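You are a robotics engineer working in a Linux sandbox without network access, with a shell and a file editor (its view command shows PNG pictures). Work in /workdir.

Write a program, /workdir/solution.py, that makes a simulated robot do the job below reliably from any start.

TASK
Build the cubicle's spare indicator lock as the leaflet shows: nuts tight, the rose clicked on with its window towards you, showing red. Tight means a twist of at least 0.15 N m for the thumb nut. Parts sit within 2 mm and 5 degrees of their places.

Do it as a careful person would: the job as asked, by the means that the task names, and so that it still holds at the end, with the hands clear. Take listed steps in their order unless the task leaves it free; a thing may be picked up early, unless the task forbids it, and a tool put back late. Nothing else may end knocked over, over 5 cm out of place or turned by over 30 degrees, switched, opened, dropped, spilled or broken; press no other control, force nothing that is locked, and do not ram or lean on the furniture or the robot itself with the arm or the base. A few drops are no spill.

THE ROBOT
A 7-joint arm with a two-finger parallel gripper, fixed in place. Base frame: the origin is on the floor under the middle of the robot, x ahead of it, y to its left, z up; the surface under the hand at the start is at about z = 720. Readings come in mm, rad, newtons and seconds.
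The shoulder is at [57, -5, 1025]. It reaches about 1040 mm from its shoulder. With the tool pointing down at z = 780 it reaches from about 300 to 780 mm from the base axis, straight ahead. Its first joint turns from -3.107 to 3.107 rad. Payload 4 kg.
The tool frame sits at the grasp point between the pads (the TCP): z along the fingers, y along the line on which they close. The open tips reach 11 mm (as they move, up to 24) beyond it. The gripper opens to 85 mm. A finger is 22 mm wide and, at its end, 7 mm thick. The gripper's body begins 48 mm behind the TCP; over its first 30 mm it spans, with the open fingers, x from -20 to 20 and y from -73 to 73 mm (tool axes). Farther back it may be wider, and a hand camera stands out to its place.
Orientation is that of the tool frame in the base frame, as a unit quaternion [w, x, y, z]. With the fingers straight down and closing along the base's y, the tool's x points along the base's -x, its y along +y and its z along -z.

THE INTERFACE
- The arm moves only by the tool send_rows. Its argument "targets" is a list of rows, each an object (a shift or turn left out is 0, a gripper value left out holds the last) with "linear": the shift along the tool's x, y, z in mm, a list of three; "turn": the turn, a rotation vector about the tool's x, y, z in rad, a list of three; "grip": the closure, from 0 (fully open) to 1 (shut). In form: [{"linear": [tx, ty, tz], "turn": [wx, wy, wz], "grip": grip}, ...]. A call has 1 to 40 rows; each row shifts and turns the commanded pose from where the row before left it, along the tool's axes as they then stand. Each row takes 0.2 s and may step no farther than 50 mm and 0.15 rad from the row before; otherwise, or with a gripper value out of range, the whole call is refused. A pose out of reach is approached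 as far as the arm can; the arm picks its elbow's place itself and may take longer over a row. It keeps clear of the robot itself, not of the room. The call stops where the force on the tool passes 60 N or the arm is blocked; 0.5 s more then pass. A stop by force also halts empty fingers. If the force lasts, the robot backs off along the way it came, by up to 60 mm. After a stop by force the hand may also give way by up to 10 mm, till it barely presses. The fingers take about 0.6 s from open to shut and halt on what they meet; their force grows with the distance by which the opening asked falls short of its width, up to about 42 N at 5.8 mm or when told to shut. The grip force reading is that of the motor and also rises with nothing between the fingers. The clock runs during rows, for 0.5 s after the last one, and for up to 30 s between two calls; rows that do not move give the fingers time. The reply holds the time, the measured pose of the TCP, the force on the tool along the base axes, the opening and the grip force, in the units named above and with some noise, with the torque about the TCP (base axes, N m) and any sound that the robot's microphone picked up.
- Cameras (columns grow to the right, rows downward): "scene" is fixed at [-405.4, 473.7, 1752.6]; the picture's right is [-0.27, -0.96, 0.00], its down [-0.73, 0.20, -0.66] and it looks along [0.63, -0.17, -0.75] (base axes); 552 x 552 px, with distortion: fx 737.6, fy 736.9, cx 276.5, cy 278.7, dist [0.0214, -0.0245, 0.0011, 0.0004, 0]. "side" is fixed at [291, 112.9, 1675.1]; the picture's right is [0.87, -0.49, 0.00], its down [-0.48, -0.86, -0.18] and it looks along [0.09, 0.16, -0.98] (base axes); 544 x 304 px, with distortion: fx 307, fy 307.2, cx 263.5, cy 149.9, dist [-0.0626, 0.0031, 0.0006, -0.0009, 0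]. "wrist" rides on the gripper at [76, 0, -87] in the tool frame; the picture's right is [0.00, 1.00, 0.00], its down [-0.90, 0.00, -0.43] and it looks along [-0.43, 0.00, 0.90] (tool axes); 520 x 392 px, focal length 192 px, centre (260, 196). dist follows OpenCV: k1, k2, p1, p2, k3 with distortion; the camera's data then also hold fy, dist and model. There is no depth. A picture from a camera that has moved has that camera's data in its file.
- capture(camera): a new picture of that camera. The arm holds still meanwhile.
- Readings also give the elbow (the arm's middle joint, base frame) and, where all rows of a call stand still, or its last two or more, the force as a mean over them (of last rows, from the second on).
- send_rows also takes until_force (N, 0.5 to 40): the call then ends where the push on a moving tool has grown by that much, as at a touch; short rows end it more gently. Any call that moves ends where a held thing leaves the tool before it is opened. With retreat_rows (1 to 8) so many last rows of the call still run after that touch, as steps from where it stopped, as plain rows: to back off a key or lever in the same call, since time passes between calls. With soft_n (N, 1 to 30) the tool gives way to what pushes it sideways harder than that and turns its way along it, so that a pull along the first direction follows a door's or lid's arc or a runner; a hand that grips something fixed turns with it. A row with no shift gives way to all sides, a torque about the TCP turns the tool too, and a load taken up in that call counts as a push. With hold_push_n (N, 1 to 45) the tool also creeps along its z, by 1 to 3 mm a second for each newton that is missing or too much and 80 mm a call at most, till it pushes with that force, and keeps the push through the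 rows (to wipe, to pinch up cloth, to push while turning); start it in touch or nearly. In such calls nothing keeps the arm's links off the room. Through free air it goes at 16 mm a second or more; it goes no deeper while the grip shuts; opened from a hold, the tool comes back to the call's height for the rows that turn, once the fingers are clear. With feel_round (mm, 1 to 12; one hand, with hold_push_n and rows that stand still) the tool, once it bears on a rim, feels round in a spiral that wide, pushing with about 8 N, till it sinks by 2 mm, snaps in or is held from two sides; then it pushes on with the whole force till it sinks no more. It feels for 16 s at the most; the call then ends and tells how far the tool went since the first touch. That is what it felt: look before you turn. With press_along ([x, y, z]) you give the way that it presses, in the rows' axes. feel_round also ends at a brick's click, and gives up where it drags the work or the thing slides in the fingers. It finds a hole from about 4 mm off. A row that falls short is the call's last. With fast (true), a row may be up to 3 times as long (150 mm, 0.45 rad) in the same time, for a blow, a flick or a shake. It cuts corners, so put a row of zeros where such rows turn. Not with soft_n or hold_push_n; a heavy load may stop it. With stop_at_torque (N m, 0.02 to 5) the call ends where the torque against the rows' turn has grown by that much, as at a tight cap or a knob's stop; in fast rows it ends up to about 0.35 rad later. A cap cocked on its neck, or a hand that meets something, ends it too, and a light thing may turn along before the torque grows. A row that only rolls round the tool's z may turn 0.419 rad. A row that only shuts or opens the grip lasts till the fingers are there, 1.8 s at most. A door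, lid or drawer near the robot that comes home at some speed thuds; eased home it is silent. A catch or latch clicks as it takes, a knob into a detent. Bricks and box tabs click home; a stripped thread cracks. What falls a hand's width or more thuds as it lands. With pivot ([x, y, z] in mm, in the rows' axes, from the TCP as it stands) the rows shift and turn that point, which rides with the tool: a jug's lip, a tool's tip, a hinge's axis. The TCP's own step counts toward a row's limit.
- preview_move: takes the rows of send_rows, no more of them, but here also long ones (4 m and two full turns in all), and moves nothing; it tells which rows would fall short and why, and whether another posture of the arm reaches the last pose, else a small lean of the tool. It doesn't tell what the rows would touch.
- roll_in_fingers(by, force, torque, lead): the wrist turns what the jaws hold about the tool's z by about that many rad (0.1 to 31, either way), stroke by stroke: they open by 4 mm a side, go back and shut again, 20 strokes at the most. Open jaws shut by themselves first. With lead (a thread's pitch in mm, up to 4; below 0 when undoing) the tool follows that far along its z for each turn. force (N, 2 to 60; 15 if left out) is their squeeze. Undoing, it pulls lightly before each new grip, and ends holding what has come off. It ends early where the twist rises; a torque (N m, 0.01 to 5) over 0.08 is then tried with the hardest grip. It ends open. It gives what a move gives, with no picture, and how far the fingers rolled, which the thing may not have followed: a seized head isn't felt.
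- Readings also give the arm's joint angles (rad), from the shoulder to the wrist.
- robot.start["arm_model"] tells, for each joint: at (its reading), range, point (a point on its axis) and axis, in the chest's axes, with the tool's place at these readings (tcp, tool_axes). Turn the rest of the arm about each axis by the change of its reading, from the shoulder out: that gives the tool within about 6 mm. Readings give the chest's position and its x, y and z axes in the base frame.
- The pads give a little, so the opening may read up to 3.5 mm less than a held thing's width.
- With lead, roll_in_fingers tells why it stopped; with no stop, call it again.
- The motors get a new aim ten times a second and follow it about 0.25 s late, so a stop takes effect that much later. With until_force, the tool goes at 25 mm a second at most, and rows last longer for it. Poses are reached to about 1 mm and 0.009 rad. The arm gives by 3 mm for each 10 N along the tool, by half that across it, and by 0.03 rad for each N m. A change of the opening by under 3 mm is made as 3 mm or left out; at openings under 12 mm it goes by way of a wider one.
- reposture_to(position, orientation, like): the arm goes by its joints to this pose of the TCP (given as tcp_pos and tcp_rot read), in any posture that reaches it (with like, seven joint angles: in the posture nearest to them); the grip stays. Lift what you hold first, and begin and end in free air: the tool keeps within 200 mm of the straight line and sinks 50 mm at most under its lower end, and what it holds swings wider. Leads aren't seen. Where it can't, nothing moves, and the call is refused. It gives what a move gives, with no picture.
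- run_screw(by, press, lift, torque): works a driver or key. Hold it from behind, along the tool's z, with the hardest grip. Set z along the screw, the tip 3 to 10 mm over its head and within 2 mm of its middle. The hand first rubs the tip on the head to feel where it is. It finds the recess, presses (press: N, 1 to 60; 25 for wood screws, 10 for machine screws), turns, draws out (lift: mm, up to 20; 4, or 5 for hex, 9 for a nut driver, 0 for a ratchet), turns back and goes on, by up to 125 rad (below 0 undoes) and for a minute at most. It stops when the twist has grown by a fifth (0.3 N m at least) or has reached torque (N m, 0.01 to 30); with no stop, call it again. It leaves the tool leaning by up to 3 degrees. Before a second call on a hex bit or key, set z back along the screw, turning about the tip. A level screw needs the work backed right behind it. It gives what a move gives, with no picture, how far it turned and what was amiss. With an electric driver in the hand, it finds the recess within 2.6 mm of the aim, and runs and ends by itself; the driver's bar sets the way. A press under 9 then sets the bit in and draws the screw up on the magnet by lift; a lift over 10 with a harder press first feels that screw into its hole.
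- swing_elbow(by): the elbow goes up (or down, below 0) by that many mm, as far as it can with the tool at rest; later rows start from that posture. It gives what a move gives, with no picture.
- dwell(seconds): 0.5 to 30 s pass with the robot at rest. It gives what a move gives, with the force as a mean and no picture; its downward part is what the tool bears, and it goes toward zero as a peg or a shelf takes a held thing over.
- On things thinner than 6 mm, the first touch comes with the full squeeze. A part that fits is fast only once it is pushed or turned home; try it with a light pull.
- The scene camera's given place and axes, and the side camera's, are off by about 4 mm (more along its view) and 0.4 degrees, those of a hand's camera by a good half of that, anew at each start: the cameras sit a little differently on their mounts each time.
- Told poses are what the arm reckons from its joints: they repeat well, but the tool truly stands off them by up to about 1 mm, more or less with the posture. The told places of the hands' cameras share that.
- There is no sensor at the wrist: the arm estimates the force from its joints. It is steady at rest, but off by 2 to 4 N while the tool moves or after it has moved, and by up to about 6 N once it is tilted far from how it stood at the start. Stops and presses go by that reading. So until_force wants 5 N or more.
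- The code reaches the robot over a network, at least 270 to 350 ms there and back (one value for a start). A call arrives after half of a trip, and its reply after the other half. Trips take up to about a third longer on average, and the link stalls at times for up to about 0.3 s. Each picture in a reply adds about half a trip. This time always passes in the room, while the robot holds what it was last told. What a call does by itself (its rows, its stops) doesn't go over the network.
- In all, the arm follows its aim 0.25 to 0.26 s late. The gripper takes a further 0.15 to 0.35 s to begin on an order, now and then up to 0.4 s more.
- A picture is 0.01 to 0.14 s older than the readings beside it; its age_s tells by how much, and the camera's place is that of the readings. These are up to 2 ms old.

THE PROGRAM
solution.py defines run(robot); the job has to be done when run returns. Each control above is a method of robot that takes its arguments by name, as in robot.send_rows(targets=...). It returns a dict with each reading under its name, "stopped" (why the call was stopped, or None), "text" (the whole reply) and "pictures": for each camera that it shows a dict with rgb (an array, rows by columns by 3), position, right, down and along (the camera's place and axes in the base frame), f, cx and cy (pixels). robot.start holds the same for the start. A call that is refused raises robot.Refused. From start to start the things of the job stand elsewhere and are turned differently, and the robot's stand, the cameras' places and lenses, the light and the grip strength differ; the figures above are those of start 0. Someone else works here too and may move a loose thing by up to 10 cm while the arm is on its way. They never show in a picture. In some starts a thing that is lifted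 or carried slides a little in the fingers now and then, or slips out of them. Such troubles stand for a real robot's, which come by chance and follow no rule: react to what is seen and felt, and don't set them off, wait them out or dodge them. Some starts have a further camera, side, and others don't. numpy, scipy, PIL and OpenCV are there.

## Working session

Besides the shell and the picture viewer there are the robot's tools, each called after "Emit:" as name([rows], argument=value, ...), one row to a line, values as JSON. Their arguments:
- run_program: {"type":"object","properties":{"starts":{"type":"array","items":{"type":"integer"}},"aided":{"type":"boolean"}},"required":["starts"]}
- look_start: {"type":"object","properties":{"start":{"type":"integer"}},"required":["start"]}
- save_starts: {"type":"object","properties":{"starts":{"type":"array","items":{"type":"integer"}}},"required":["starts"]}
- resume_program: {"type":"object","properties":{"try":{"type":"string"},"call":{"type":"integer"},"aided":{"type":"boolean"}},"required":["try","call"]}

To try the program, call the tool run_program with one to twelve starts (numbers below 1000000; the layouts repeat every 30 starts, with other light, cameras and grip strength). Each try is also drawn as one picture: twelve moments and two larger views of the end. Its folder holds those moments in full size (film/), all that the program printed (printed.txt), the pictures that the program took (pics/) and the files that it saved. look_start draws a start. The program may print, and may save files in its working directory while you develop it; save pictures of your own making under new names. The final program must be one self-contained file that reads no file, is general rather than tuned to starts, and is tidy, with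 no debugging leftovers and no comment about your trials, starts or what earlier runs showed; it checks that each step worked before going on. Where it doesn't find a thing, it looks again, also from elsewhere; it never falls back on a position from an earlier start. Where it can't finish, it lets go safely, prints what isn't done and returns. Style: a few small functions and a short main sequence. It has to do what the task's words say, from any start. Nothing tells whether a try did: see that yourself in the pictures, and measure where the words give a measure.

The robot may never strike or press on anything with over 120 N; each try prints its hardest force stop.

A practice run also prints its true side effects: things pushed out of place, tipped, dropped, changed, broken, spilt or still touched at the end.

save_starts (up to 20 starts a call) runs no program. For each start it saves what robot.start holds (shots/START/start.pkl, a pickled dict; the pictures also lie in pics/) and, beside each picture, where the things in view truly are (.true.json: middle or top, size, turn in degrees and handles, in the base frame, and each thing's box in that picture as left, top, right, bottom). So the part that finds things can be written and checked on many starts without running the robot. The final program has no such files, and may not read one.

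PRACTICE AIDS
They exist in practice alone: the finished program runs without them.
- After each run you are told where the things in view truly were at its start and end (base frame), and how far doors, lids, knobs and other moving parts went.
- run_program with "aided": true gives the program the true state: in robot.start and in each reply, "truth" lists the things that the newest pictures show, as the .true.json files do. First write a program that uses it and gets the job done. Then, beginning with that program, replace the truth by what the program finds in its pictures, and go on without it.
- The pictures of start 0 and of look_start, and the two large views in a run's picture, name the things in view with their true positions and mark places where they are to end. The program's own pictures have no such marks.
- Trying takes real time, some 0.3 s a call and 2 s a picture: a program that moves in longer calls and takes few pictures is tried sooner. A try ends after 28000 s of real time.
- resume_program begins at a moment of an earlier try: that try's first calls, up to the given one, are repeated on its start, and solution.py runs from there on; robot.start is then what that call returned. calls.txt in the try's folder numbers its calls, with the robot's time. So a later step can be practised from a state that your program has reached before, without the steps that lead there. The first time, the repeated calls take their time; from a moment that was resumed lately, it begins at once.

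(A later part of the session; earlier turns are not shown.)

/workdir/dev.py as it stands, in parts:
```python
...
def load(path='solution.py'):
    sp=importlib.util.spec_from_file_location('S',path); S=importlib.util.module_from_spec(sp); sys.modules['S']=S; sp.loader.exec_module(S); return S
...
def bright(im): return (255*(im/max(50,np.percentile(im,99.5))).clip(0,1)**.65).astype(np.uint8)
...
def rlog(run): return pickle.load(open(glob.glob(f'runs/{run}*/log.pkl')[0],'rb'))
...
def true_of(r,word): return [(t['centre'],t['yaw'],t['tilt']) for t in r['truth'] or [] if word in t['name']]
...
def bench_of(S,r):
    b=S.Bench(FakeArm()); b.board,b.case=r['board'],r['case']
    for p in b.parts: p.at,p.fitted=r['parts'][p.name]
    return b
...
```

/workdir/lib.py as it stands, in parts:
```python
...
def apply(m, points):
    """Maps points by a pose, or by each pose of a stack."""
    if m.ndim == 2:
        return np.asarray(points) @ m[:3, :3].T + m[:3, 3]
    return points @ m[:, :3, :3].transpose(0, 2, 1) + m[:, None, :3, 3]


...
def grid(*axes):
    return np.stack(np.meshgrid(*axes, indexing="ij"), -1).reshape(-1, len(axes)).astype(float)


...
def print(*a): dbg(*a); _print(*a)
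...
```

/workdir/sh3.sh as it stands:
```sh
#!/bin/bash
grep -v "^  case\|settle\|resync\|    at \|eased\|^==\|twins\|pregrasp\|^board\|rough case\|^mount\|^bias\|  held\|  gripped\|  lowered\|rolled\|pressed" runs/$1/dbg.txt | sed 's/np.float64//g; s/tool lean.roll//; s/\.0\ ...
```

Emit:
run_program(starts=[180,183,186,191,194,197,199,200,201,202,205,206], aided=true)

```text
start 180: the program ran to its end; ended at 1196 s after 361 calls; force stops 0; side effects: none; picture: runs/026_start180/film.png
truly, at the start (base frame, mm): click block middle [564.0, 341.0, 735.0], turned -56.0 degrees; crank hub middle [175.0, 469.0, 738.0], turned 157.0 degrees; sliding latch bar middle [343.0, 476.0, 736.0], turned -115.0 degrees; cover plate middle [368.0, 318.0, 739.0], turned -45.0 degrees; red and blue indicator disc middle [448.0, 144.0, 729.0], turned 164.0 degrees; thumb nut middle [486.0, 249.0, 735.0], turned -132.0 degrees; thumb nut middle [530.0, 133.0, 735.0], turned -64.0 degrees; window rose middle [550.0, 226.0, 736.0], turned 126.0 degrees
truly, at the end (base frame, mm): click block middle [433.0, 430.0, 749.0], turned -46.0 degrees; crank hub middle [451.0, 413.0, 752.0], turned -45.0 degrees; sliding latch bar middle [483.0, 380.0, 750.0], turned -45.0 degrees; cover plate middle [457.0, 407.0, 759.0], turned -45.0 degrees; red and blue indicator disc middle [447.0, 417.0, 761.0], turned -45.0 degrees; thumb nut middle [505.0, 381.0, 765.0], turned 89.0 degrees; thumb nut middle [407.0, 433.0, 765.0], turned 90.0 degrees; window rose middle [447.0, 417.0, 766.0], turned -45.0 degrees; lock case middle [456.0, 407.0, 750.0], turned -45.0 degrees; green work board middle [421.0, 371.0, 730.0], turned -45.0 degrees; lock leaflet middle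 [587.0, 537.0, 853.0], turned -45.0 degrees
The lock is assembled.
real 1675 cpu 185 pics 89

start 183: the program ran to its end; ended at 1860 s after 547 calls; force stops 0; side effects: none; picture: runs/026_start183/film.png
truly, at the start (base frame, mm): click block middle [278.0, 378.0, 732.0], turned -68.0 degrees; crank hub middle [230.0, 416.0, 727.0], turned 102.0 degrees; sliding latch bar middle [447.0, 468.0, 736.0], turned 118.0 degrees; cover plate middle [474.0, 283.0, 739.0], turned -45.0 degrees; red and blue indicator disc middle [684.0, 161.0, 738.0], turned -55.0 degrees; thumb nut middle [325.0, 326.0, 730.0], turned 131.0 degrees; thumb nut middle [488.0, 187.0, 735.0], turned -13.0 degrees; window rose middle [683.0, 313.0, 736.0], turned -134.0 degrees; green work board middle [527.0, 336.0, 730.0], turned -45.0 degrees; lock case middle [562.0, 371.0, 750.0], turned -45.0 degrees
truly, at the end (base frame, mm): click block middle [539.0, 395.0, 749.0], turned -45.0 degrees; crank hub middle [557.0, 377.0, 752.0], turned -45.0 degrees; sliding latch bar middle [590.0, 344.0, 750.0], turned -45.0 degrees; cover plate middle [563.0, 371.0, 759.0], turned -46.0 degrees; red and blue indicator disc middle [553.0, 381.0, 761.0], turned -45.0 degrees; thumb nut middle [612.0, 345.0, 765.0], turned -104.0 degrees; thumb nut middle [514.0, 398.0, 765.0], turned 28.0 degrees; window rose middle [554.0, 381.0, 766.0], turned -46.0 degrees; lock case middle [563.0, 371.0, 750.0], turned -45.0 degrees; green work board middle [527.0, 336.0, 730.0], turned -45.0 degrees; lock leaflet middle [688.0, 512.0, 853.0], turned -46.0 degrees
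Trouble: the move ended early: out of reach.
The lock is assembled.
real 2458 cpu 314 pics 117

start 186: the program ran to its end; ended at 1254 s after 386 calls; force stops 0; side effects: none; picture: runs/026_start186/film.png
truly, at the start (base frame, mm): click block middle [247.0, 411.0, 735.0], turned 109.0 degrees; crank hub middle [321.0, 254.0, 727.0], turned -34.0 degrees; sliding latch bar middle [352.0, 506.0, 736.0], turned -86.0 degrees; cover plate middle [368.0, 318.0, 739.0], turned -45.0 degrees; red and blue indicator disc middle [401.0, 210.0, 738.0], turned 58.0 degrees; thumb nut middle [195.0, 416.0, 735.0], turned -132.0 degrees; thumb nut middle [448.0, 255.0, 735.0], turned 101.0 degrees; window rose middle [593.0, 336.0, 736.0], turned -47.0 degrees; green work board middle [421.0, 371.0, 730.0], turned -45.0 degrees; lock case middle [456.0, 407.0, 750.0], turned -45.0 degrees; lock leaflet middle [587.0, 537.0, 853.0], turned -45.0 degrees
truly, at the end (base frame, mm): click block middle [432.0, 430.0, 749.0], turned -45.0 degrees; crank hub middle [451.0, 412.0, 752.0], turned -44.0 degrees; sliding latch bar middle [483.0, 380.0, 750.0], turned -45.0 degrees; cover plate middle [456.0, 407.0, 759.0], turned -45.0 degrees; red and blue indicator disc middle [446.0, 417.0, 761.0], turned -44.0 degrees; thumb nut middle [505.0, 380.0, 765.0], turned -150.0 degrees; thumb nut middle [407.0, 433.0, 765.0], turned 80.0 degrees; window rose middle [446.0, 417.0, 766.0], turned -45.0 degrees; lock case middle [456.0, 406.0, 750.0], turned -45.0 degrees; green work board middle [421.0, 371.0, 730.0], turned -45.0 degrees; lock leaflet middle [587.0, 537.0, 853.0], turned -45.0 degrees
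The lock is assembled.
real 1975 cpu 278 pics 97

start 191: the program ran to its end; ended at 1551 s after 494 calls; force stops 0; side effects: none; picture: runs/026_start191/film.png
truly, at the start (base frame, mm): click block middle [284.0, 375.0, 732.0], turned 82.0 degrees; crank hub middle [143.0, 502.0, 734.0], turned -74.0 degrees; sliding latch bar middle [381.0, 537.0, 736.0], turned -14.0 degrees; cover plate middle [403.0, 354.0, 739.0], turned -45.0 degrees; red and blue indicator disc middle [547.0, 281.0, 738.0], turned 51.0 degrees; thumb nut middle [605.0, 386.0, 735.0], turned -6.0 degrees; thumb nut middle [547.0, 160.0, 735.0], turned 87.0 degrees; window rose middle [655.0, 339.0, 736.0], turned -72.0 degrees; green work board middle [456.0, 407.0, 730.0], turned -45.0 degrees
truly, at the end (base frame, mm): click block middle [469.0, 466.0, 749.0], turned -45.0 degrees; crank hub middle [486.0, 448.0, 752.0], turned -45.0 degrees; sliding latch bar middle [519.0, 416.0, 750.0], turned -45.0 degrees; cover plate middle [492.0, 443.0, 759.0], turned -45.0 degrees; red and blue indicator disc middle [482.0, 452.0, 761.0], turned -45.0 degrees; thumb nut middle [541.0, 416.0, 765.0], turned 122.0 degrees; thumb nut middle [443.0, 469.0, 765.0], turned -61.0 degrees; window rose middle [483.0, 453.0, 766.0], turned -44.0 degrees; lock case middle [492.0, 442.0, 750.0], turned -45.0 degrees; green work board middle [456.0, 407.0, 730.0], turned -45.0 degrees; lock leaflet middle [620.0, 582.0, 853.0], turned -45.0 degrees
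Trouble: the move ended early: stopped in row 23: the held thing left the tool; the commanded pose is now the measured one.
Trouble: the move ended early: stopped in row 10: the held thing left the tool; the commanded pose is now the measured one.
Trouble: the move ended early: stopped in row 4: the held thing left the tool; the commanded pose is now the measured one.
The lock is assembled.
real 2315 cpu 367 pics 138

start 194: the program ran to its end; ended at 1119 s after 351 calls; force stops 0; side effects: none; picture: runs/026_start194/film.png
truly, at the start (base frame, mm): click block middle [372.0, 499.0, 735.0], turned -47.0 degrees; crank hub middle [447.0, 532.0, 738.0], turned -35.0 degrees; sliding latch bar middle [417.0, 454.0, 736.0], turned 159.0 degrees; cover plate middle [474.0, 283.0, 739.0], turned -45.0 degrees; red and blue indicator disc middle [597.0, 77.0, 738.0], turned 22.0 degrees; thumb nut middle [687.0, 279.0, 735.0], turned 4.0 degrees; thumb nut middle [580.0, 134.0, 735.0], turned 118.0 degrees; window rose middle [689.0, 190.0, 736.0], turned -94.0 degrees; green work board middle [527.0, 336.0, 730.0], turned -45.0 degrees; lock case middle [562.0, 371.0, 750.0], turned -45.0 degrees
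truly, at the end (base frame, mm): click block middle [539.0, 396.0, 749.0], turned -44.0 degrees; crank hub middle [557.0, 378.0, 752.0], turned -43.0 degrees; sliding latch bar middle [589.0, 345.0, 750.0], turned -45.0 degrees; cover plate middle [563.0, 372.0, 759.0], turned -45.0 degrees; red and blue indicator disc middle [552.0, 382.0, 761.0], turned -45.0 degrees; thumb nut middle [611.0, 345.0, 765.0], turned -167.0 degrees; thumb nut middle [514.0, 398.0, 765.0], turned 47.0 degrees; window rose middle [553.0, 382.0, 766.0], turned -46.0 degrees; lock case middle [562.0, 372.0, 750.0], turned -45.0 degrees; green work board middle [527.0, 336.0, 730.0], turned -45.0 degrees; lock leaflet middle [684.0, 514.0, 853.0], turned -45.0 degrees
The lock is assembled.
real 1658 cpu 185 pics 89

start 197: the program ran to its end; ended at 1322 s after 415 calls; force stops 0; side effects: none; picture: runs/026_start197/film.png
truly, at the start (base frame, mm): click block middle [380.0, 284.0, 733.0], turned 126.0 degrees; crank hub middle [273.0, 439.0, 738.0], turned 49.0 degrees; sliding latch bar middle [409.0, 459.0, 736.0], turned -92.0 degrees; cover plate middle [474.0, 283.0, 739.0], turned -45.0 degrees; red and blue indicator disc middle [626.0, 257.0, 738.0], turned 20.0 degrees; thumb nut middle [513.0, 187.0, 735.0], turned -141.0 degrees; thumb nut middle [636.0, 105.0, 735.0], turned -166.0 degrees; window rose middle [665.0, 178.0, 736.0], turned -41.0 degrees
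truly, at the end (base frame, mm): click block middle [539.0, 395.0, 749.0], turned -45.0 degrees; crank hub middle [556.0, 377.0, 752.0], turned -44.0 degrees; sliding latch bar middle [589.0, 345.0, 750.0], turned -45.0 degrees; cover plate middle [562.0, 371.0, 759.0], turned -45.0 degrees; red and blue indicator disc middle [552.0, 382.0, 761.0], turned -45.0 degrees; thumb nut middle [611.0, 346.0, 765.0], turned -2.0 degrees; thumb nut middle [513.0, 397.0, 765.0], turned 174.0 degrees; window rose middle [552.0, 381.0, 766.0], turned -45.0 degrees; lock case middle [562.0, 372.0, 750.0], turned -45.0 degrees; green work board middle [527.0, 336.0, 730.0], turned -45.0 degrees; lock leaflet middle [693.0, 502.0, 853.0], turned -45.0 degrees
The lock is assembled.
real 1916 cpu 246 pics 97

start 199: the program ran to its end; ended at 1007 s after 298 calls; force stops 0; side effects: none; picture: runs/026_start199/film.png
truly, at the start (base frame, mm): click block middle [597.0, 164.0, 735.0], turned 39.0 degrees; crank hub middle [351.0, 465.0, 738.0], turned 119.0 degrees; sliding latch bar middle [454.0, 404.0, 736.0], turned -21.0 degrees; cover plate middle [474.0, 212.0, 739.0], turned -45.0 degrees; red and blue indicator disc middle [527.0, 86.0, 738.0], turned -158.0 degrees; thumb nut middle [480.0, 112.0, 731.0], turned -171.0 degrees; thumb nut middle [613.0, -21.0, 731.0], turned 165.0 degrees; window rose middle [610.0, 60.0, 736.0], turned -26.0 degrees; green work board middle [527.0, 265.0, 730.0], turned -45.0 degrees
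truly, at the end (base frame, mm): click block middle [538.0, 324.0, 749.0], turned -45.0 degrees; crank hub middle [557.0, 306.0, 752.0], turned -45.0 degrees; sliding latch bar middle [589.0, 274.0, 750.0], turned -45.0 degrees; cover plate middle [535.0, 275.0, 752.0], turned -44.0 degrees; red and blue indicator disc middle [527.0, 86.0, 738.0], turned -158.0 degrees; thumb nut middle [480.0, 112.0, 731.0], turned -171.0 degrees; thumb nut middle [613.0, -21.0, 731.0], turned 165.0 degrees; window rose middle [610.0, 60.0, 736.0], turned -26.0 degrees; lock case middle [562.0, 301.0, 750.0], turned -45.0 degrees; green work board middle [527.0, 265.0, 730.0], turned -45.0 degrees; lock leaflet middle [693.0, 431.0, 853.0], turned -45.0 degrees
Trouble: the move ended early: stopped in row 10: the held thing left the tool; the commanded pose is now the measured one.
Trouble: the case is not where it was.
Trouble: the cover is not where it was.
Trouble: there is no way to grip the cover.
Trouble: there is no way to grip the cover.
Trouble: there is no way to grip the cover.
Trouble: there is no way to grip the cover.
Trouble: there is no way to grip the cover.
Not fitted: cover, left nut, right nut, disc, rose.
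real 2633 cpu 1273 pics 103

start 200: the program ran to its end; ended at 1291 s after 400 calls; force stops 0; side effects: none; picture: runs/026_start200/film.png
truly, at the start (base frame, mm): click block middle [155.0, 531.0, 726.0], turned 133.0 degrees; crank hub middle [109.0, 401.0, 729.0], turned -9.0 degrees; sliding latch bar middle [295.0, 431.0, 736.0], turned 20.0 degrees; cover plate middle [332.0, 283.0, 739.0], turned -45.0 degrees; red and blue indicator disc middle [489.0, 43.0, 738.0], turned 79.0 degrees; thumb nut middle [347.0, 173.0, 731.0], turned 115.0 degrees; thumb nut middle [450.0, 166.0, 735.0], turned 89.0 degrees; window rose middle [492.0, 233.0, 736.0], turned 78.0 degrees; lock case middle [421.0, 371.0, 750.0], turned -45.0 degrees; green work board middle [385.0, 336.0, 730.0], turned -45.0 degrees; lock leaflet middle [551.0, 502.0, 853.0], turned -45.0 degrees
truly, at the end (base frame, mm): click block middle [398.0, 394.0, 749.0], turned -45.0 degrees; crank hub middle [416.0, 377.0, 752.0], turned -43.0 degrees; sliding latch bar middle [448.0, 345.0, 750.0], turned -45.0 degrees; cover plate middle [422.0, 371.0, 759.0], turned -45.0 degrees; red and blue indicator disc middle [411.0, 381.0, 761.0], turned -43.0 degrees; thumb nut middle [471.0, 345.0, 765.0], turned 2.0 degrees; thumb nut middle [373.0, 397.0, 765.0], turned 144.0 degrees; window rose middle [412.0, 381.0, 766.0], turned -45.0 degrees; lock case middle [422.0, 371.0, 750.0], turned -45.0 degrees; green work board middle [385.0, 336.0, 730.0], turned -45.0 degrees; lock leaflet middle [551.0, 502.0, 853.0], turned -45.0 degrees
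The lock is assembled.
real 2031 cpu 291 pics 97

start 201: the program ran to its end; ended at 1135 s after 364 calls; force stops 0; side effects: none; picture: runs/026_start201/film.png
truly, at the start (base frame, mm): click block middle [297.0, 523.0, 735.0], turned -91.0 degrees; crank hub middle [307.0, 591.0, 738.0], turned -154.0 degrees; sliding latch bar middle [432.0, 527.0, 736.0], turned 76.0 degrees; cover plate middle [474.0, 354.0, 739.0], turned -45.0 degrees; red and blue indicator disc middle [354.0, 450.0, 738.0], turned -55.0 degrees; thumb nut middle [557.0, 301.0, 735.0], turned -167.0 degrees; thumb nut middle [524.0, 274.0, 735.0], turned -21.0 degrees; window rose middle [742.0, 282.0, 736.0], turned -158.0 degrees
truly, at the end (base frame, mm): click block middle [539.0, 466.0, 749.0], turned -46.0 degrees; crank hub middle [557.0, 448.0, 752.0], turned -47.0 degrees; sliding latch bar middle [589.0, 415.0, 750.0], turned -45.0 degrees; cover plate middle [562.0, 442.0, 759.0], turned -45.0 degrees; red and blue indicator disc middle [553.0, 452.0, 761.0], turned -46.0 degrees; thumb nut middle [611.0, 416.0, 765.0], turned -160.0 degrees; thumb nut middle [514.0, 469.0, 765.0], turned -6.0 degrees; window rose middle [553.0, 452.0, 766.0], turned -45.0 degrees; lock case middle [562.0, 442.0, 750.0], turned -45.0 degrees; green work board middle [527.0, 407.0, 730.0], turned -45.0 degrees; lock leaflet middle [693.0, 573.0, 853.0], turned -45.0 degrees
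The lock is assembled.
real 1649 cpu 170 pics 89

start 202: the program ran to its end; ended at 1168 s after 367 calls; force stops 0; side effects: none; picture: runs/026_start202/film.png
truly, at the start (base frame, mm): click block middle [366.0, 546.0, 735.0], turned -36.0 degrees; crank hub middle [360.0, 476.0, 738.0], turned -106.0 degrees; sliding latch bar middle [456.0, 511.0, 736.0], turned -34.0 degrees; cover plate middle [544.0, 354.0, 739.0], turned -45.0 degrees; red and blue indicator disc middle [697.0, 172.0, 738.0], turned 180.0 degrees; thumb nut middle [677.0, 283.0, 735.0], turned -66.0 degrees; thumb nut middle [631.0, 301.0, 735.0], turned 82.0 degrees; window rose middle [753.0, 364.0, 736.0], turned 167.0 degrees
truly, at the end (base frame, mm): click block middle [610.0, 466.0, 749.0], turned -45.0 degrees; crank hub middle [627.0, 448.0, 752.0], turned -47.0 degrees; sliding latch bar middle [659.0, 415.0, 750.0], turned -46.0 degrees; cover plate middle [633.0, 442.0, 759.0], turned -46.0 degrees; red and blue indicator disc middle [623.0, 452.0, 761.0], turned -46.0 degrees; thumb nut middle [682.0, 416.0, 765.0], turned 143.0 degrees; thumb nut middle [584.0, 468.0, 765.0], turned 85.0 degrees; window rose middle [623.0, 452.0, 766.0], turned -47.0 degrees; lock case middle [633.0, 442.0, 750.0], turned -45.0 degrees; green work board middle [598.0, 407.0, 730.0], turned -45.0 degrees; lock leaflet middle [756.0, 587.0, 853.0], turned -45.0 degrees
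The lock is assembled.
real 1643 cpu 184 pics 89

start 205: the program ran to its end; ended at 1160 s after 357 calls; force stops 0; side effects: none; picture: runs/026_start205/film.png
truly, at the start (base frame, mm): click block middle [282.0, 531.0, 735.0], turned -34.0 degrees; crank hub middle [339.0, 430.0, 738.0], turned 31.0 degrees; sliding latch bar middle [401.0, 484.0, 736.0], turned -179.0 degrees; cover plate middle [438.0, 318.0, 739.0], turned -45.0 degrees; red and blue indicator disc middle [677.0, 248.0, 738.0], turned -105.0 degrees; thumb nut middle [729.0, 288.0, 735.0], turned 6.0 degrees; thumb nut middle [548.0, 284.0, 735.0], turned -28.0 degrees; window rose middle [653.0, 182.0, 736.0], turned 131.0 degrees; green work board middle [491.0, 371.0, 730.0], turned -45.0 degrees; lock case middle [527.0, 407.0, 750.0], turned -45.0 degrees
truly, at the end (base frame, mm): click block middle [504.0, 430.0, 749.0], turned -45.0 degrees; crank hub middle [521.0, 413.0, 752.0], turned -45.0 degrees; sliding latch bar middle [554.0, 380.0, 750.0], turned -45.0 degrees; cover plate middle [527.0, 408.0, 759.0], turned -45.0 degrees; red and blue indicator disc middle [517.0, 417.0, 761.0], turned -45.0 degrees; thumb nut middle [478.0, 433.0, 765.0], turned 10.0 degrees; thumb nut middle [576.0, 380.0, 765.0], turned 10.0 degrees; window rose middle [517.0, 418.0, 766.0], turned -45.0 degrees; lock case middle [527.0, 407.0, 750.0], turned -45.0 degrees; green work board middle [492.0, 371.0, 730.0], turned -45.0 degrees; lock leaflet middle [657.0, 537.0, 853.0], turned -45.0 degrees
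The lock is assembled.
real 1656 cpu 180 pics 89

start 206: the program ran to its end; ended at 1552 s after 505 calls; force stops 0; side effects: none; picture: runs/026_start206/film.png
truly, at the start (base frame, mm): click block middle [421.0, 306.0, 735.0], turned -2.0 degrees; crank hub middle [351.0, 291.0, 727.0], turned -25.0 degrees; sliding latch bar middle [460.0, 459.0, 736.0], turned -35.0 degrees; cover plate middle [509.0, 247.0, 739.0], turned -45.0 degrees; red and blue indicator disc middle [646.0, 210.0, 738.0], turned -126.0 degrees; thumb nut middle [578.0, 182.0, 735.0], turned -21.0 degrees; thumb nut middle [594.0, 245.0, 735.0], turned -37.0 degrees; window rose middle [730.0, 144.0, 736.0], turned -98.0 degrees; green work board middle [562.0, 301.0, 730.0], turned -45.0 degrees; lock case middle [598.0, 336.0, 750.0], turned -45.0 degrees; lock leaflet middle [728.0, 466.0, 853.0], turned -45.0 degrees
truly, at the end (base frame, mm): click block middle [574.0, 360.0, 749.0], turned -45.0 degrees; crank hub middle [592.0, 341.0, 752.0], turned -45.0 degrees; sliding latch bar middle [624.0, 309.0, 750.0], turned -46.0 degrees; cover plate middle [598.0, 336.0, 759.0], turned -46.0 degrees; red and blue indicator disc middle [588.0, 346.0, 761.0], turned -44.0 degrees; thumb nut middle [549.0, 362.0, 765.0], turned 0.0 degrees; thumb nut middle [646.0, 310.0, 765.0], turned -126.0 degrees; window rose middle [588.0, 346.0, 766.0], turned -45.0 degrees; lock case middle [598.0, 336.0, 750.0], turned -45.0 degrees; green work board middle [562.0, 301.0, 730.0], turned -45.0 degrees; lock leaflet middle [728.0, 466.0, 853.0], turned -45.0 degrees
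Trouble: the move ended early: stopped in row 4: the held thing left the tool; the commanded pose is now the measured one.
Trouble: the right nut is not where it was.
The lock is assembled.
real 2179 cpu 332 pics 130
```

```bash
cd /workdir; ./sh3.sh 026_start199 170 | sed -n '/plan cover/,$p'; ./sh3.sh 026_start183 170 | grep -B3 -A3 Trouble; ./sh3.sh 026_start191 170 | grep -B1 -A6 Trouble;  ./sh3.sh 026_start206 170 | grep -B1 -A6 Trouble
```

```text
  plan cover cost 0.04 seats True room [4.7 3.5] 2.2 w 56 grasp [ 0.   0.  16.1] lean 0  [[0 -72] [0 -76]]
   !call 163 send_rows 458.4 [561.2 300 799.1] 0.0 stopped in row 10: the held thing left the tool []
Trouble: the move ended early: stopped in row 10: the held thing left the tool; the commanded pose is now the measured one.
  find cover 1 0.19 [0.2 25.1 5.9 -0 -0 1.1]
  find cover 2 0.18 [1.1 25.5 0.9 -0 0 1.1]
  places 23
  on case 0.27 [0.2 1 34.7 -0.4 1.3 179.6]
  find cover 2 0.18 [1.1 25.5 0.9 -0 0 1.1]
Trouble: the case is not where it was.
  find cover 1 0.2 [-1.4 22.3 4.6 0 -0.1 1]
  find cover 2 0.36 [-0.9 15.1 22.4 -0.4 71.8 -164.1]
  sits cover [-0 0 -2.4 2.5 0 0] 0.27 0.27
  examine cover 0.08 [-5.3 29.4 5.5 -0 0 13.2]
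Trouble: the cover is not where it was.
  find cover 1 0.13 [10.8 23.3 -5.3 0 -0 1.2]
  find cover 2 0.13 [10.8 23.3 -5.3 0 -0 1.2]
  places 23
  on case 0.26 [-0.6 -34.9 18.9 46.3 -1.4 1.8]
  find cover 2 0.13 [10.8 23.3 -5.3 0 -0 1.2]
  sits cover [0 0.1 -2.3 0.2 0 0.1] 0.31 0.31
  examine cover 0.31 [0.3 50.4 25.5 0.6 -0 0.1]
Trouble: there is no way to grip the cover.
  sits cover [0.1 0.3 -2.5 2 0.2 0] 0.28 0.27
  examine cover 0.28 [0.3 52.6 20.6 24.7 -0 -0]
Trouble: there is no way to grip the cover.
  sits cover [0 0.4 -2.3 1.7 -0.2 -0] 0.29 0.27
  examine cover 0.33 [0.4 54.6 17.2 0.6 50 -172.9]
Trouble: there is no way to grip the cover.
  sits cover [0.2 0.3 -2.2 0.1 -0 0.3] 0.27 0.26
  examine cover 0.31 [0.5 54.5 17 0.2 -48.8 173.1]
Trouble: there is no way to grip the cover.
  sits cover [0.2 0.6 -2.2 1.1 0.2 -0.1] 0.28 0.26
  examine cover 0.32 [0.3 54.7 17.2 0.1 -49.4 172.8]
Trouble: there is no way to grip the cover.
Not fitted: cover left nut right nut disc rose.
  examine crank hub 0.46 [-256.5 -148.4 1.3 -48.7 -117.7 108]
  plan crank hub cost 5.69 seats False room [2.7 3.6] 0.5 w 15.6 grasp [ -5.5 -20.4  24.9] lean 50  [[49 123] [39 -104]]
   !call 105 send_rows 286.1 [355.9 436.8 790.1] 15.7  ['out of reach approached as far as the arm can: row 21 (row 21: joint 7 at its end (1 is at the shoulder); short b
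Trouble: the move ended early: out of reach.
  examine crank hub 0.53 [-163.6 -28.9 0.6 -0.1 -0.1 -81.5]
  plan crank hub cost 0.00 seats True room [10.7  4.9] 1.2 w 15.6 grasp [ 0.   0.  34.1] lean 0  [[0 1] [0 97]]
  sits crank hub [-0.6 0.5 0.3 0.7 1 -1.1] 0.46 0.48
   !call 103 send_rows 310.7 [293 489.6 781.5] 0.0 stopped in row 23: the held thing left the tool []
Trouble: the move ended early: stopped in row 23: the held thing left the tool; the commanded pose is now the measured one.
  find crank hub 1 0.48 [-157.8 -56.5 1 -0.1 0.2 169.6]
  examine crank hub 0.5 [-157.6 -57 1 -1.3 1.7 167.9]
  plan crank hub cost 0.00 seats True room [10.8  4.7] 1.2 w 15.6 grasp [ 0.   0.  34.1] lean 0  [[0 60] [0 -92]]
  sits crank hub [0.1 0.6 0.6 1.1 0.2 0.7] 0.32 0.43
  examine latch bar 0.44 [-146.7 39.2 0.5 -0.1 0.4 30.3]
  plan latch bar cost 0.15 seats True room [8.6 2.8] 2.3 w 15.8 grasp [-3.   0.  32.1] lean 0  [[0 106] [0 92]]
--
   !call 238 send_rows 657.3 [513.5 260.9 794.5] 0.0 stopped in row 10: the held thing left the tool []
Trouble: the move ended early: stopped in row 10: the held thing left the tool; the commanded pose is now the measured one.
  find left nut 1 0.68 [166.7 -74.5 0.5 -0.1 -0.1 17]
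  examine left nut 0.62 [167.3 -74.8 0.3 -3.4 -3.2 17]
  plan left nut cost 0.10 seats True room [2.9 7.9] 2.2 w 20 grasp [ 0.   0.  27.5] lean 0  [[5 65] [0 24]]
   !call 279 send_rows 749.6 [509.3 271.2 791.9] 0.0 stopped in row 4: the held thing left the tool []
Trouble: the move ended early: stopped in row 4: the held thing left the tool; the commanded pose is now the measured one.
  find left nut 1 0.66 [168.9 -71 0.3 -0.2 0.2 161]
  examine left nut 0.62 [168.8 -71.4 0.4 2.7 4.8 160.9]
  plan left nut cost 0.06 seats True room [3.1 7.9] 2.2 w 20 grasp [ 0.   0.  27.5] lean 0  [[4 -16] [0 -111]]
  sits left nut [0.3 -0.9 -1.3 0.5 -1.4 0] 0.46 0.57
  sits left nut [-0.1 -0.9 -6 -1.5 0.6 0] 0.52 0.6
  examine right nut 0.66 [118.8 91.2 0.1 -0.7 -0.1 -103]
   !call 102 send_rows 295.6 [412.4 378.8 787] 0.0 stopped in row 4: the held thing left the tool []
Trouble: the move ended early: stopped in row 4: the held thing left the tool; the commanded pose is now the measured one.
  find crank hub 1 0.32 [-184.6 -13.6 -0.7 0.2 -0.2 91]
  find crank hub 2 0.4 [-174.7 -11.4 9 -75.2 -73.8 80.7]
  examine crank hub 0.48 [-174.6 -11.3 9.2 -76.7 -74.1 81.6]
  plan crank hub cost 5.48 seats False room [2.2 2.3] 0.8 w 15.6 grasp [ -5.  -18.7  28.1] lean 41  [[53 -89] [41 -84]]
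  examine crank hub 0.56 [-157.4 -39.9 0.4 0.1 -0 107.9]
  plan crank hub cost 0.00 seats True room [10.5  4.6] 1.2 w 15.6 grasp [ 0.   0.  34.1] lean 0  [[0 16] [0 -78]]
--
  examine right nut 0 False
Trouble: the right nut is not where it was.
  find right nut 1 0.7 [-12 -24.6 -0.3 0.1 0 89]
  examine right nut 0.67 [-12 -24.8 -0.5 -0.1 -2.2 89]
  plan right nut cost 0.04 seats True room [3.1 7.9] 2.2 w 20 grasp [ 0.   0.  27.5] lean 0  [[0 -62] [0 -118]]
  sits right nut [-0.4 -0.1 -1.6 -2.1 -1.9 6.9] 0.57 0.64
  sits right nut [-0.5 -0.2 -6.2 -3.4 -1.2 0] 0.6 0.62
  examine disc 0.56 [127.3 -3.7 1.1 27.9 -24.1 -78.5]
```

View /workdir/runs/026_start199/film.png

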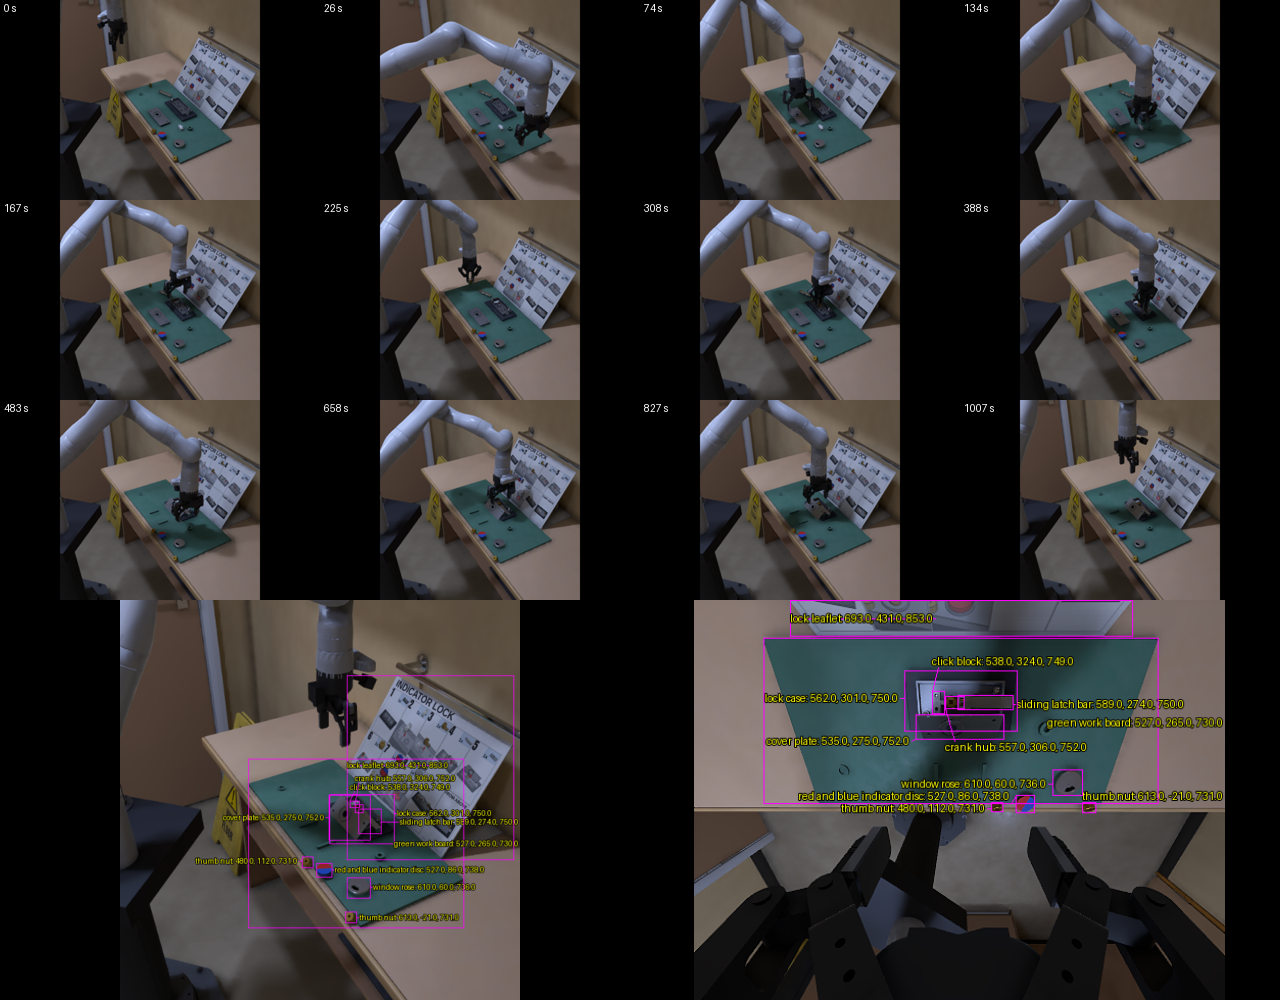

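```bash
cd /workdir && cat > t58.py <<'EOF'
from dev import *
S=load('lib.py')
L=rlog('026_start199')
rs=[r for r in L if r['n']>163]
for r in rs: print(r['n'],r['tag'][:4],true_of(r,'cover'))
r=rs[-1]; b=bench_of(S,r)
t=[t for t in r['truth'] if 'cover' in t['name']][0]; print(t)
print(S.apply(S.inv(b.case),np.array(t['centre'])))
ims=[]
for e in rs[8:11]+rs[-3:]:
    ims.append(cv2.resize(bright(e['pic']['rgb'][20:320,90:430,::-1]),None,fx=1.6,fy=1.6,interpolation=cv2.INTER_CUBIC))
cv2.imwrite('v/a.png',grid(ims,3))
EOF
export OMP_NUM_THREADS=1 OPENBLAS_NUM_THREADS=1; python t58.py; grep -n "" runs/026_start199/dbg.txt | sed -n '/held thing/,$p' | cut -c1-200 | head -40
```

```text
168 ['look', 'view', 'overview', 'survey'] [([535.0, 275.0, 752.0], -44.0, 48)]
170 ['look', 'view', 'overview', 'survey'] [([535.0, 275.0, 752.0], -44.0, 48)]
172 ['look', 'view', 'overview', 'survey'] [([535.0, 275.0, 752.0], -44.0, 48)]
174 ['look', 'view', 'overview', 'survey'] [([535.0, 275.0, 752.0], -44.0, 48)]
176 ['look', 'view', 'overview', 'survey'] [([535.0, 275.0, 752.0], -44.0, 48)]
178 ['look', 'view', 'overview', 'survey'] [([535.0, 275.0, 752.0], -44.0, 48)]
180 ['look', 'view', 'overview', 'survey'] [([535.0, 275.0, 752.0], -44.0, 48)]
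182 ['look', 'view', 'overview', 'survey'] [([535.0, 275.0, 752.0], -44.0, 48)]
184 ['look', 'view', 'views_round', 'survey'] [([535.0, 275.0, 752.0], -44.0, 48)]
186 ['look', 'view', 'views_round', 'survey'] [([535.0, 275.0, 752.0], -44.0, 48)]
188 ['look', 'view', 'views_round', 'survey'] [([535.0, 275.0, 752.0], -44.0, 48)]
191 ['look', 'view', 'views_round', 'examine'] [([535.0, 275.0, 752.0], -44.0, 48)]
193 ['look', 'view', 'views_round', 'examine'] [([535.0, 275.0, 752.0], -44.0, 48)]
195 ['look', 'view', 'views_round', 'examine'] [([535.0, 275.0, 752.0], -44.0, 48)]
200 ['look', 'view', 'overview', 'survey'] [([535.0, 275.0, 752.0], -44.0, 48)]
202 ['look', 'view', 'overview', 'survey'] [([535.0, 275.0, 752.0], -44.0, 48)]
204 ['look', 'view', 'overview', 'survey'] [([535.0, 275.0, 752.0], -44.0, 48)]
206 ['look', 'view', 'overview', 'survey'] [([535.0, 275.0, 752.0], -44.0, 48)]
208 ['look', 'view', 'overview', 'survey'] [([535.0, 275.0, 752.0], -44.0, 48)]
210 ['look', 'view', 'overview', 'survey'] [([535.0, 275.0, 752.0], -44.0, 48)]
212 ['look', 'view', 'overview', 'survey'] [([535.0, 275.0, 752.0], -44.0, 48)]
214 ['look', 'view', 'overview', 'survey'] [([535.0, 275.0, 752.0], -44.0, 48)]
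216 ['look', 'view', 'views_round', 'survey'] [([535.0, 275.0, 752.0], -44.0, 48)]
218 ['look', 'view', 'views_round', 'survey'] [([535.0, 275.0, 752.0], -44.0, 48)]
220 ['look', 'view', 'views_round', 'survey'] [([535.0, 275.0, 752.0], -44.0, 48)]
223 ['look', 'view', 'views_round', 'examine'] [([535.0, 275.0, 752.0], -44.0, 48)]
225 ['look', 'view', 'views_round', 'examine'] [([535.0, 275.0, 752.0], -44.0, 48)]
227 ['look', 'view', 'views_round', 'examine'] [([535.0, 275.0, 752.0], -44.0, 48)]
232 ['look', 'view', 'overview', 'survey'] [([535.0, 275.0, 752.0], -44.0, 48)]
234 ['look', 'view', 'overview', 'survey'] [([535.0, 275.0, 752.0], -44.0, 48)]
236 ['look', 'view', 'overview', 'survey'] [([535.0, 275.0, 752.0], -44.0, 48)]
238 ['look', 'view', 'overview', 'survey'] [([535.0, 275.0, 752.0], -44.0, 48)]
240 ['look', 'view', 'overview', 'survey'] [([535.0, 275.0, 752.0], -44.0, 48)]
242 ['look', 'view', 'overview', 'survey'] [([535.0, 275.0, 752.0], -44.0, 48)]
244 ['look', 'view', 'overview', 'survey'] [([535.0, 275.0, 752.0], -44.0, 48)]
246 ['look', 'view', 'overview', 'survey'] [([535.0, 275.0, 752.0], -44.0, 48)]
248 ['look', 'view', 'views_round', 'survey'] [([535.0, 275.0, 752.0], -44.0, 48)]
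250 ['look', 'view', 'views_round', 'survey'] [([535.0, 275.0, 752.0], -44.0, 48)]
252 ['look', 'view', 'views_round', 'survey'] [([535.0, 275.0, 752.0], -44.0, 48)]
255 ['look', 'view', 'views_round', 'examine'] [([535.0, 275.0, 752.0], -44.0, 48)]
257 ['look', 'view', 'views_round', 'examine'] [([535.0, 275.0, 752.0], -44.0, 48)]
259 ['look', 'view', 'views_round', 'examine'] [([535.0, 275.0, 752.0], -44.0, 48)]
264 ['look', 'view', 'views_round', 'examine'] [([535.0, 275.0, 752.0], -44.0, 48)]
266 ['look', 'view', 'views_round', 'examine'] [([535.0, 275.0, 752.0], -44.0, 48)]
268 ['look', 'view', 'views_round', 'examine'] [([535.0, 275.0, 752.0], -44.0, 48)]
273 ['look', 'view', 'views_round', 'examine'] [([535.0, 275.0, 752.0], -44.0, 48)]
275 ['look', 'view', 'views_round', 'examine'] [([535.0, 275.0, 752.0], -44.0, 48)]
277 ['look', 'view', 'views_round', 'examine'] [([535.0, 275.0, 752.0], -44.0, 48)]
282 ['look', 'view', 'views_round', 'examine'] [([535.0, 275.0, 752.0], -44.0, 48)]
284 ['look', 'view', 'views_round', 'examine'] [([535.0, 275.0, 752.0], -44.0, 48)]
286 ['look', 'view', 'views_round', 'examine'] [([535.0, 275.0, 752.0], -44.0, 48)]
291 ['look', 'view', 'views_round', 'examine'] [([535.0, 275.0, 752.0], -44.0, 48)]
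293 ['look', 'view', 'views_round', 'examine'] [([535.0, 275.0, 752.0], -44.0, 48)]
295 ['look', 'view', 'views_round', 'examine'] [([535.0, 275.0, 752.0], -44.0, 48)]
{'name': 'cover plate', 'centre': [535.0, 275.0, 752.0], 'size': [130.0, 56.0, 5.0], 'yaw': -44.0, 'tilt': 48, 'foot_top_z': [729.0, 774.0]}
[ -2.22979134 -35.78415091  23.96226465]
101:   !call 163 send_rows 458.4 [561.2, 300.0, 799.1] 0.0 stopped in row 10: the held thing left the tool []
102:Trouble: the move ended early: stopped in row 10: the held thing left the tool; the commanded pose is now the measured one.
103:== ['cover'] t 461.6 call 165
104:  case 8 [-0.1, -0.1, -0.0, -0.0, -0.0, 0.3] 0.2 0.19
105:rough case [-0.1, 53.0, -4.8, -0.0, -0.0, -179.8] 0.15
106:  case 3 [-0.1, 2.5, 3.4, -0.0, -0.0, 0.1] 0.26 0.1
107:board [523.6, 262.6, 723.7, -0.0, 0.0, -45.0] [-1.3, -2.8, 0.0, -0.0, 0.0, -0.0] 0.09 case [1.3, 53.3, 0.0, 0.0, 0.0, -179.7]
108:  find cover 1 0.19 [0.2, 25.1, 5.9, -0.0, -0.0, 1.1]
109:  find cover 2 0.18 [1.1, 25.5, 0.9, -0.0, 0.0, 1.1]
110:  places 23
111:  on case 0.27 [0.2, 1.0, 34.7, -0.4, 1.3, 179.6]
112:  find cover 2 0.18 [1.1, 25.5, 0.9, -0.0, 0.0, 1.1]
113:  case 3 [0.1, -1.7, 0.6, -0.0, -0.0, -0.2] 0.22 0.13
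114:Trouble: the case is not where it was.
115:== ['cover'] t 564.0 call 197
116:  case 8 [-0.1, -2.8, -0.6, 0.0, -0.0, 0.0] 0.17 0.12
117:rough case [1.5, 53.3, 4.0, 0.1, 0.2, 0.3] 0.17
118:  case 3 [-0.1, -0.3, 0.5, -0.0, 0.0, -0.3] 0.32 0.29
119:board [526.7, 263.3, 727.7, -0.0, -0.0, -45.0] [1.7, 2.7, 0.0, 0.0, -0.0, 0.0] 0.36 case [-0.3, 50.4, -0.0, 0.0, 0.0, 0.0]
120:  find cover 1 0.2 [-1.4, 22.3, 4.6, 0.0, -0.1, 1.0]
121:  find cover 2 0.36 [-0.9, 15.1, 22.4, -0.4, 71.8, -164.1]
122:  case 3 [-0.0, -0.2, 0.2, 0.0, -0.0, -0.1] 0.47 0.42
123:  sits cover [-0.0, 0.0, -2.4, 2.5, 0.0, 0.0] 0.27 0.27
124:  examine cover 0.08 [-5.3, 29.4, 5.5, -0.0, 0.0, 13.2]
125:Trouble: the cover is not where it was.
126:== ['cover'] t 694.0 call 229
127:  case 8 [0.2, -0.1, 0.6, -0.0, 0.0, 0.3] 0.18 0.16
128:rough case [-0.1, 50.5, 0.3, 0.0, 0.1, 0.1] 0.18
129:  case 3 [-0.1, -0.2, 0.1, -0.0, -0.0, -0.1] 0.33 0.31
130:board [526.3, 263.8, 728.0, -0.0, -0.0, -45.0] [-0.7, 0.0, 0.0, 0.0, -0.0, -0.0] 0.38 case [0.4, 50.2, -0.0, -0.0, 0.0, 0.0]
131:  find cover 1 0.13 [10.8, 23.3, -5.3, 0.0, -0.0, 1.2]
132:  find cover 2 0.13 [10.8, 23.3, -5.3, 0.0, -0.0, 1.2]
133:  places 23
134:  on case 0.26 [-0.6, -34.9, 18.9, 46.3, -1.4, 1.8]
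135:  find cover 2 0.13 [10.8, 23.3, -5.3, 0.0, -0.0, 1.2]
136:  case 3 [-0.1, 0.1, -0.2, 0.0, -0.0, 0.0] 0.35 0.34
137:  sits cover [0.0, 0.1, -2.3, 0.2, 0.0, 0.1] 0.31 0.31
138:  examine cover 0.31 [0.3, 50.4, 25.5, 0.6, -0.0, 0.1]
139:  twins 0.31 [np.float64(0.25), np.float64(0.09), np.float64(0.3)]
140:Trouble: there is no way to grip the cover.
```

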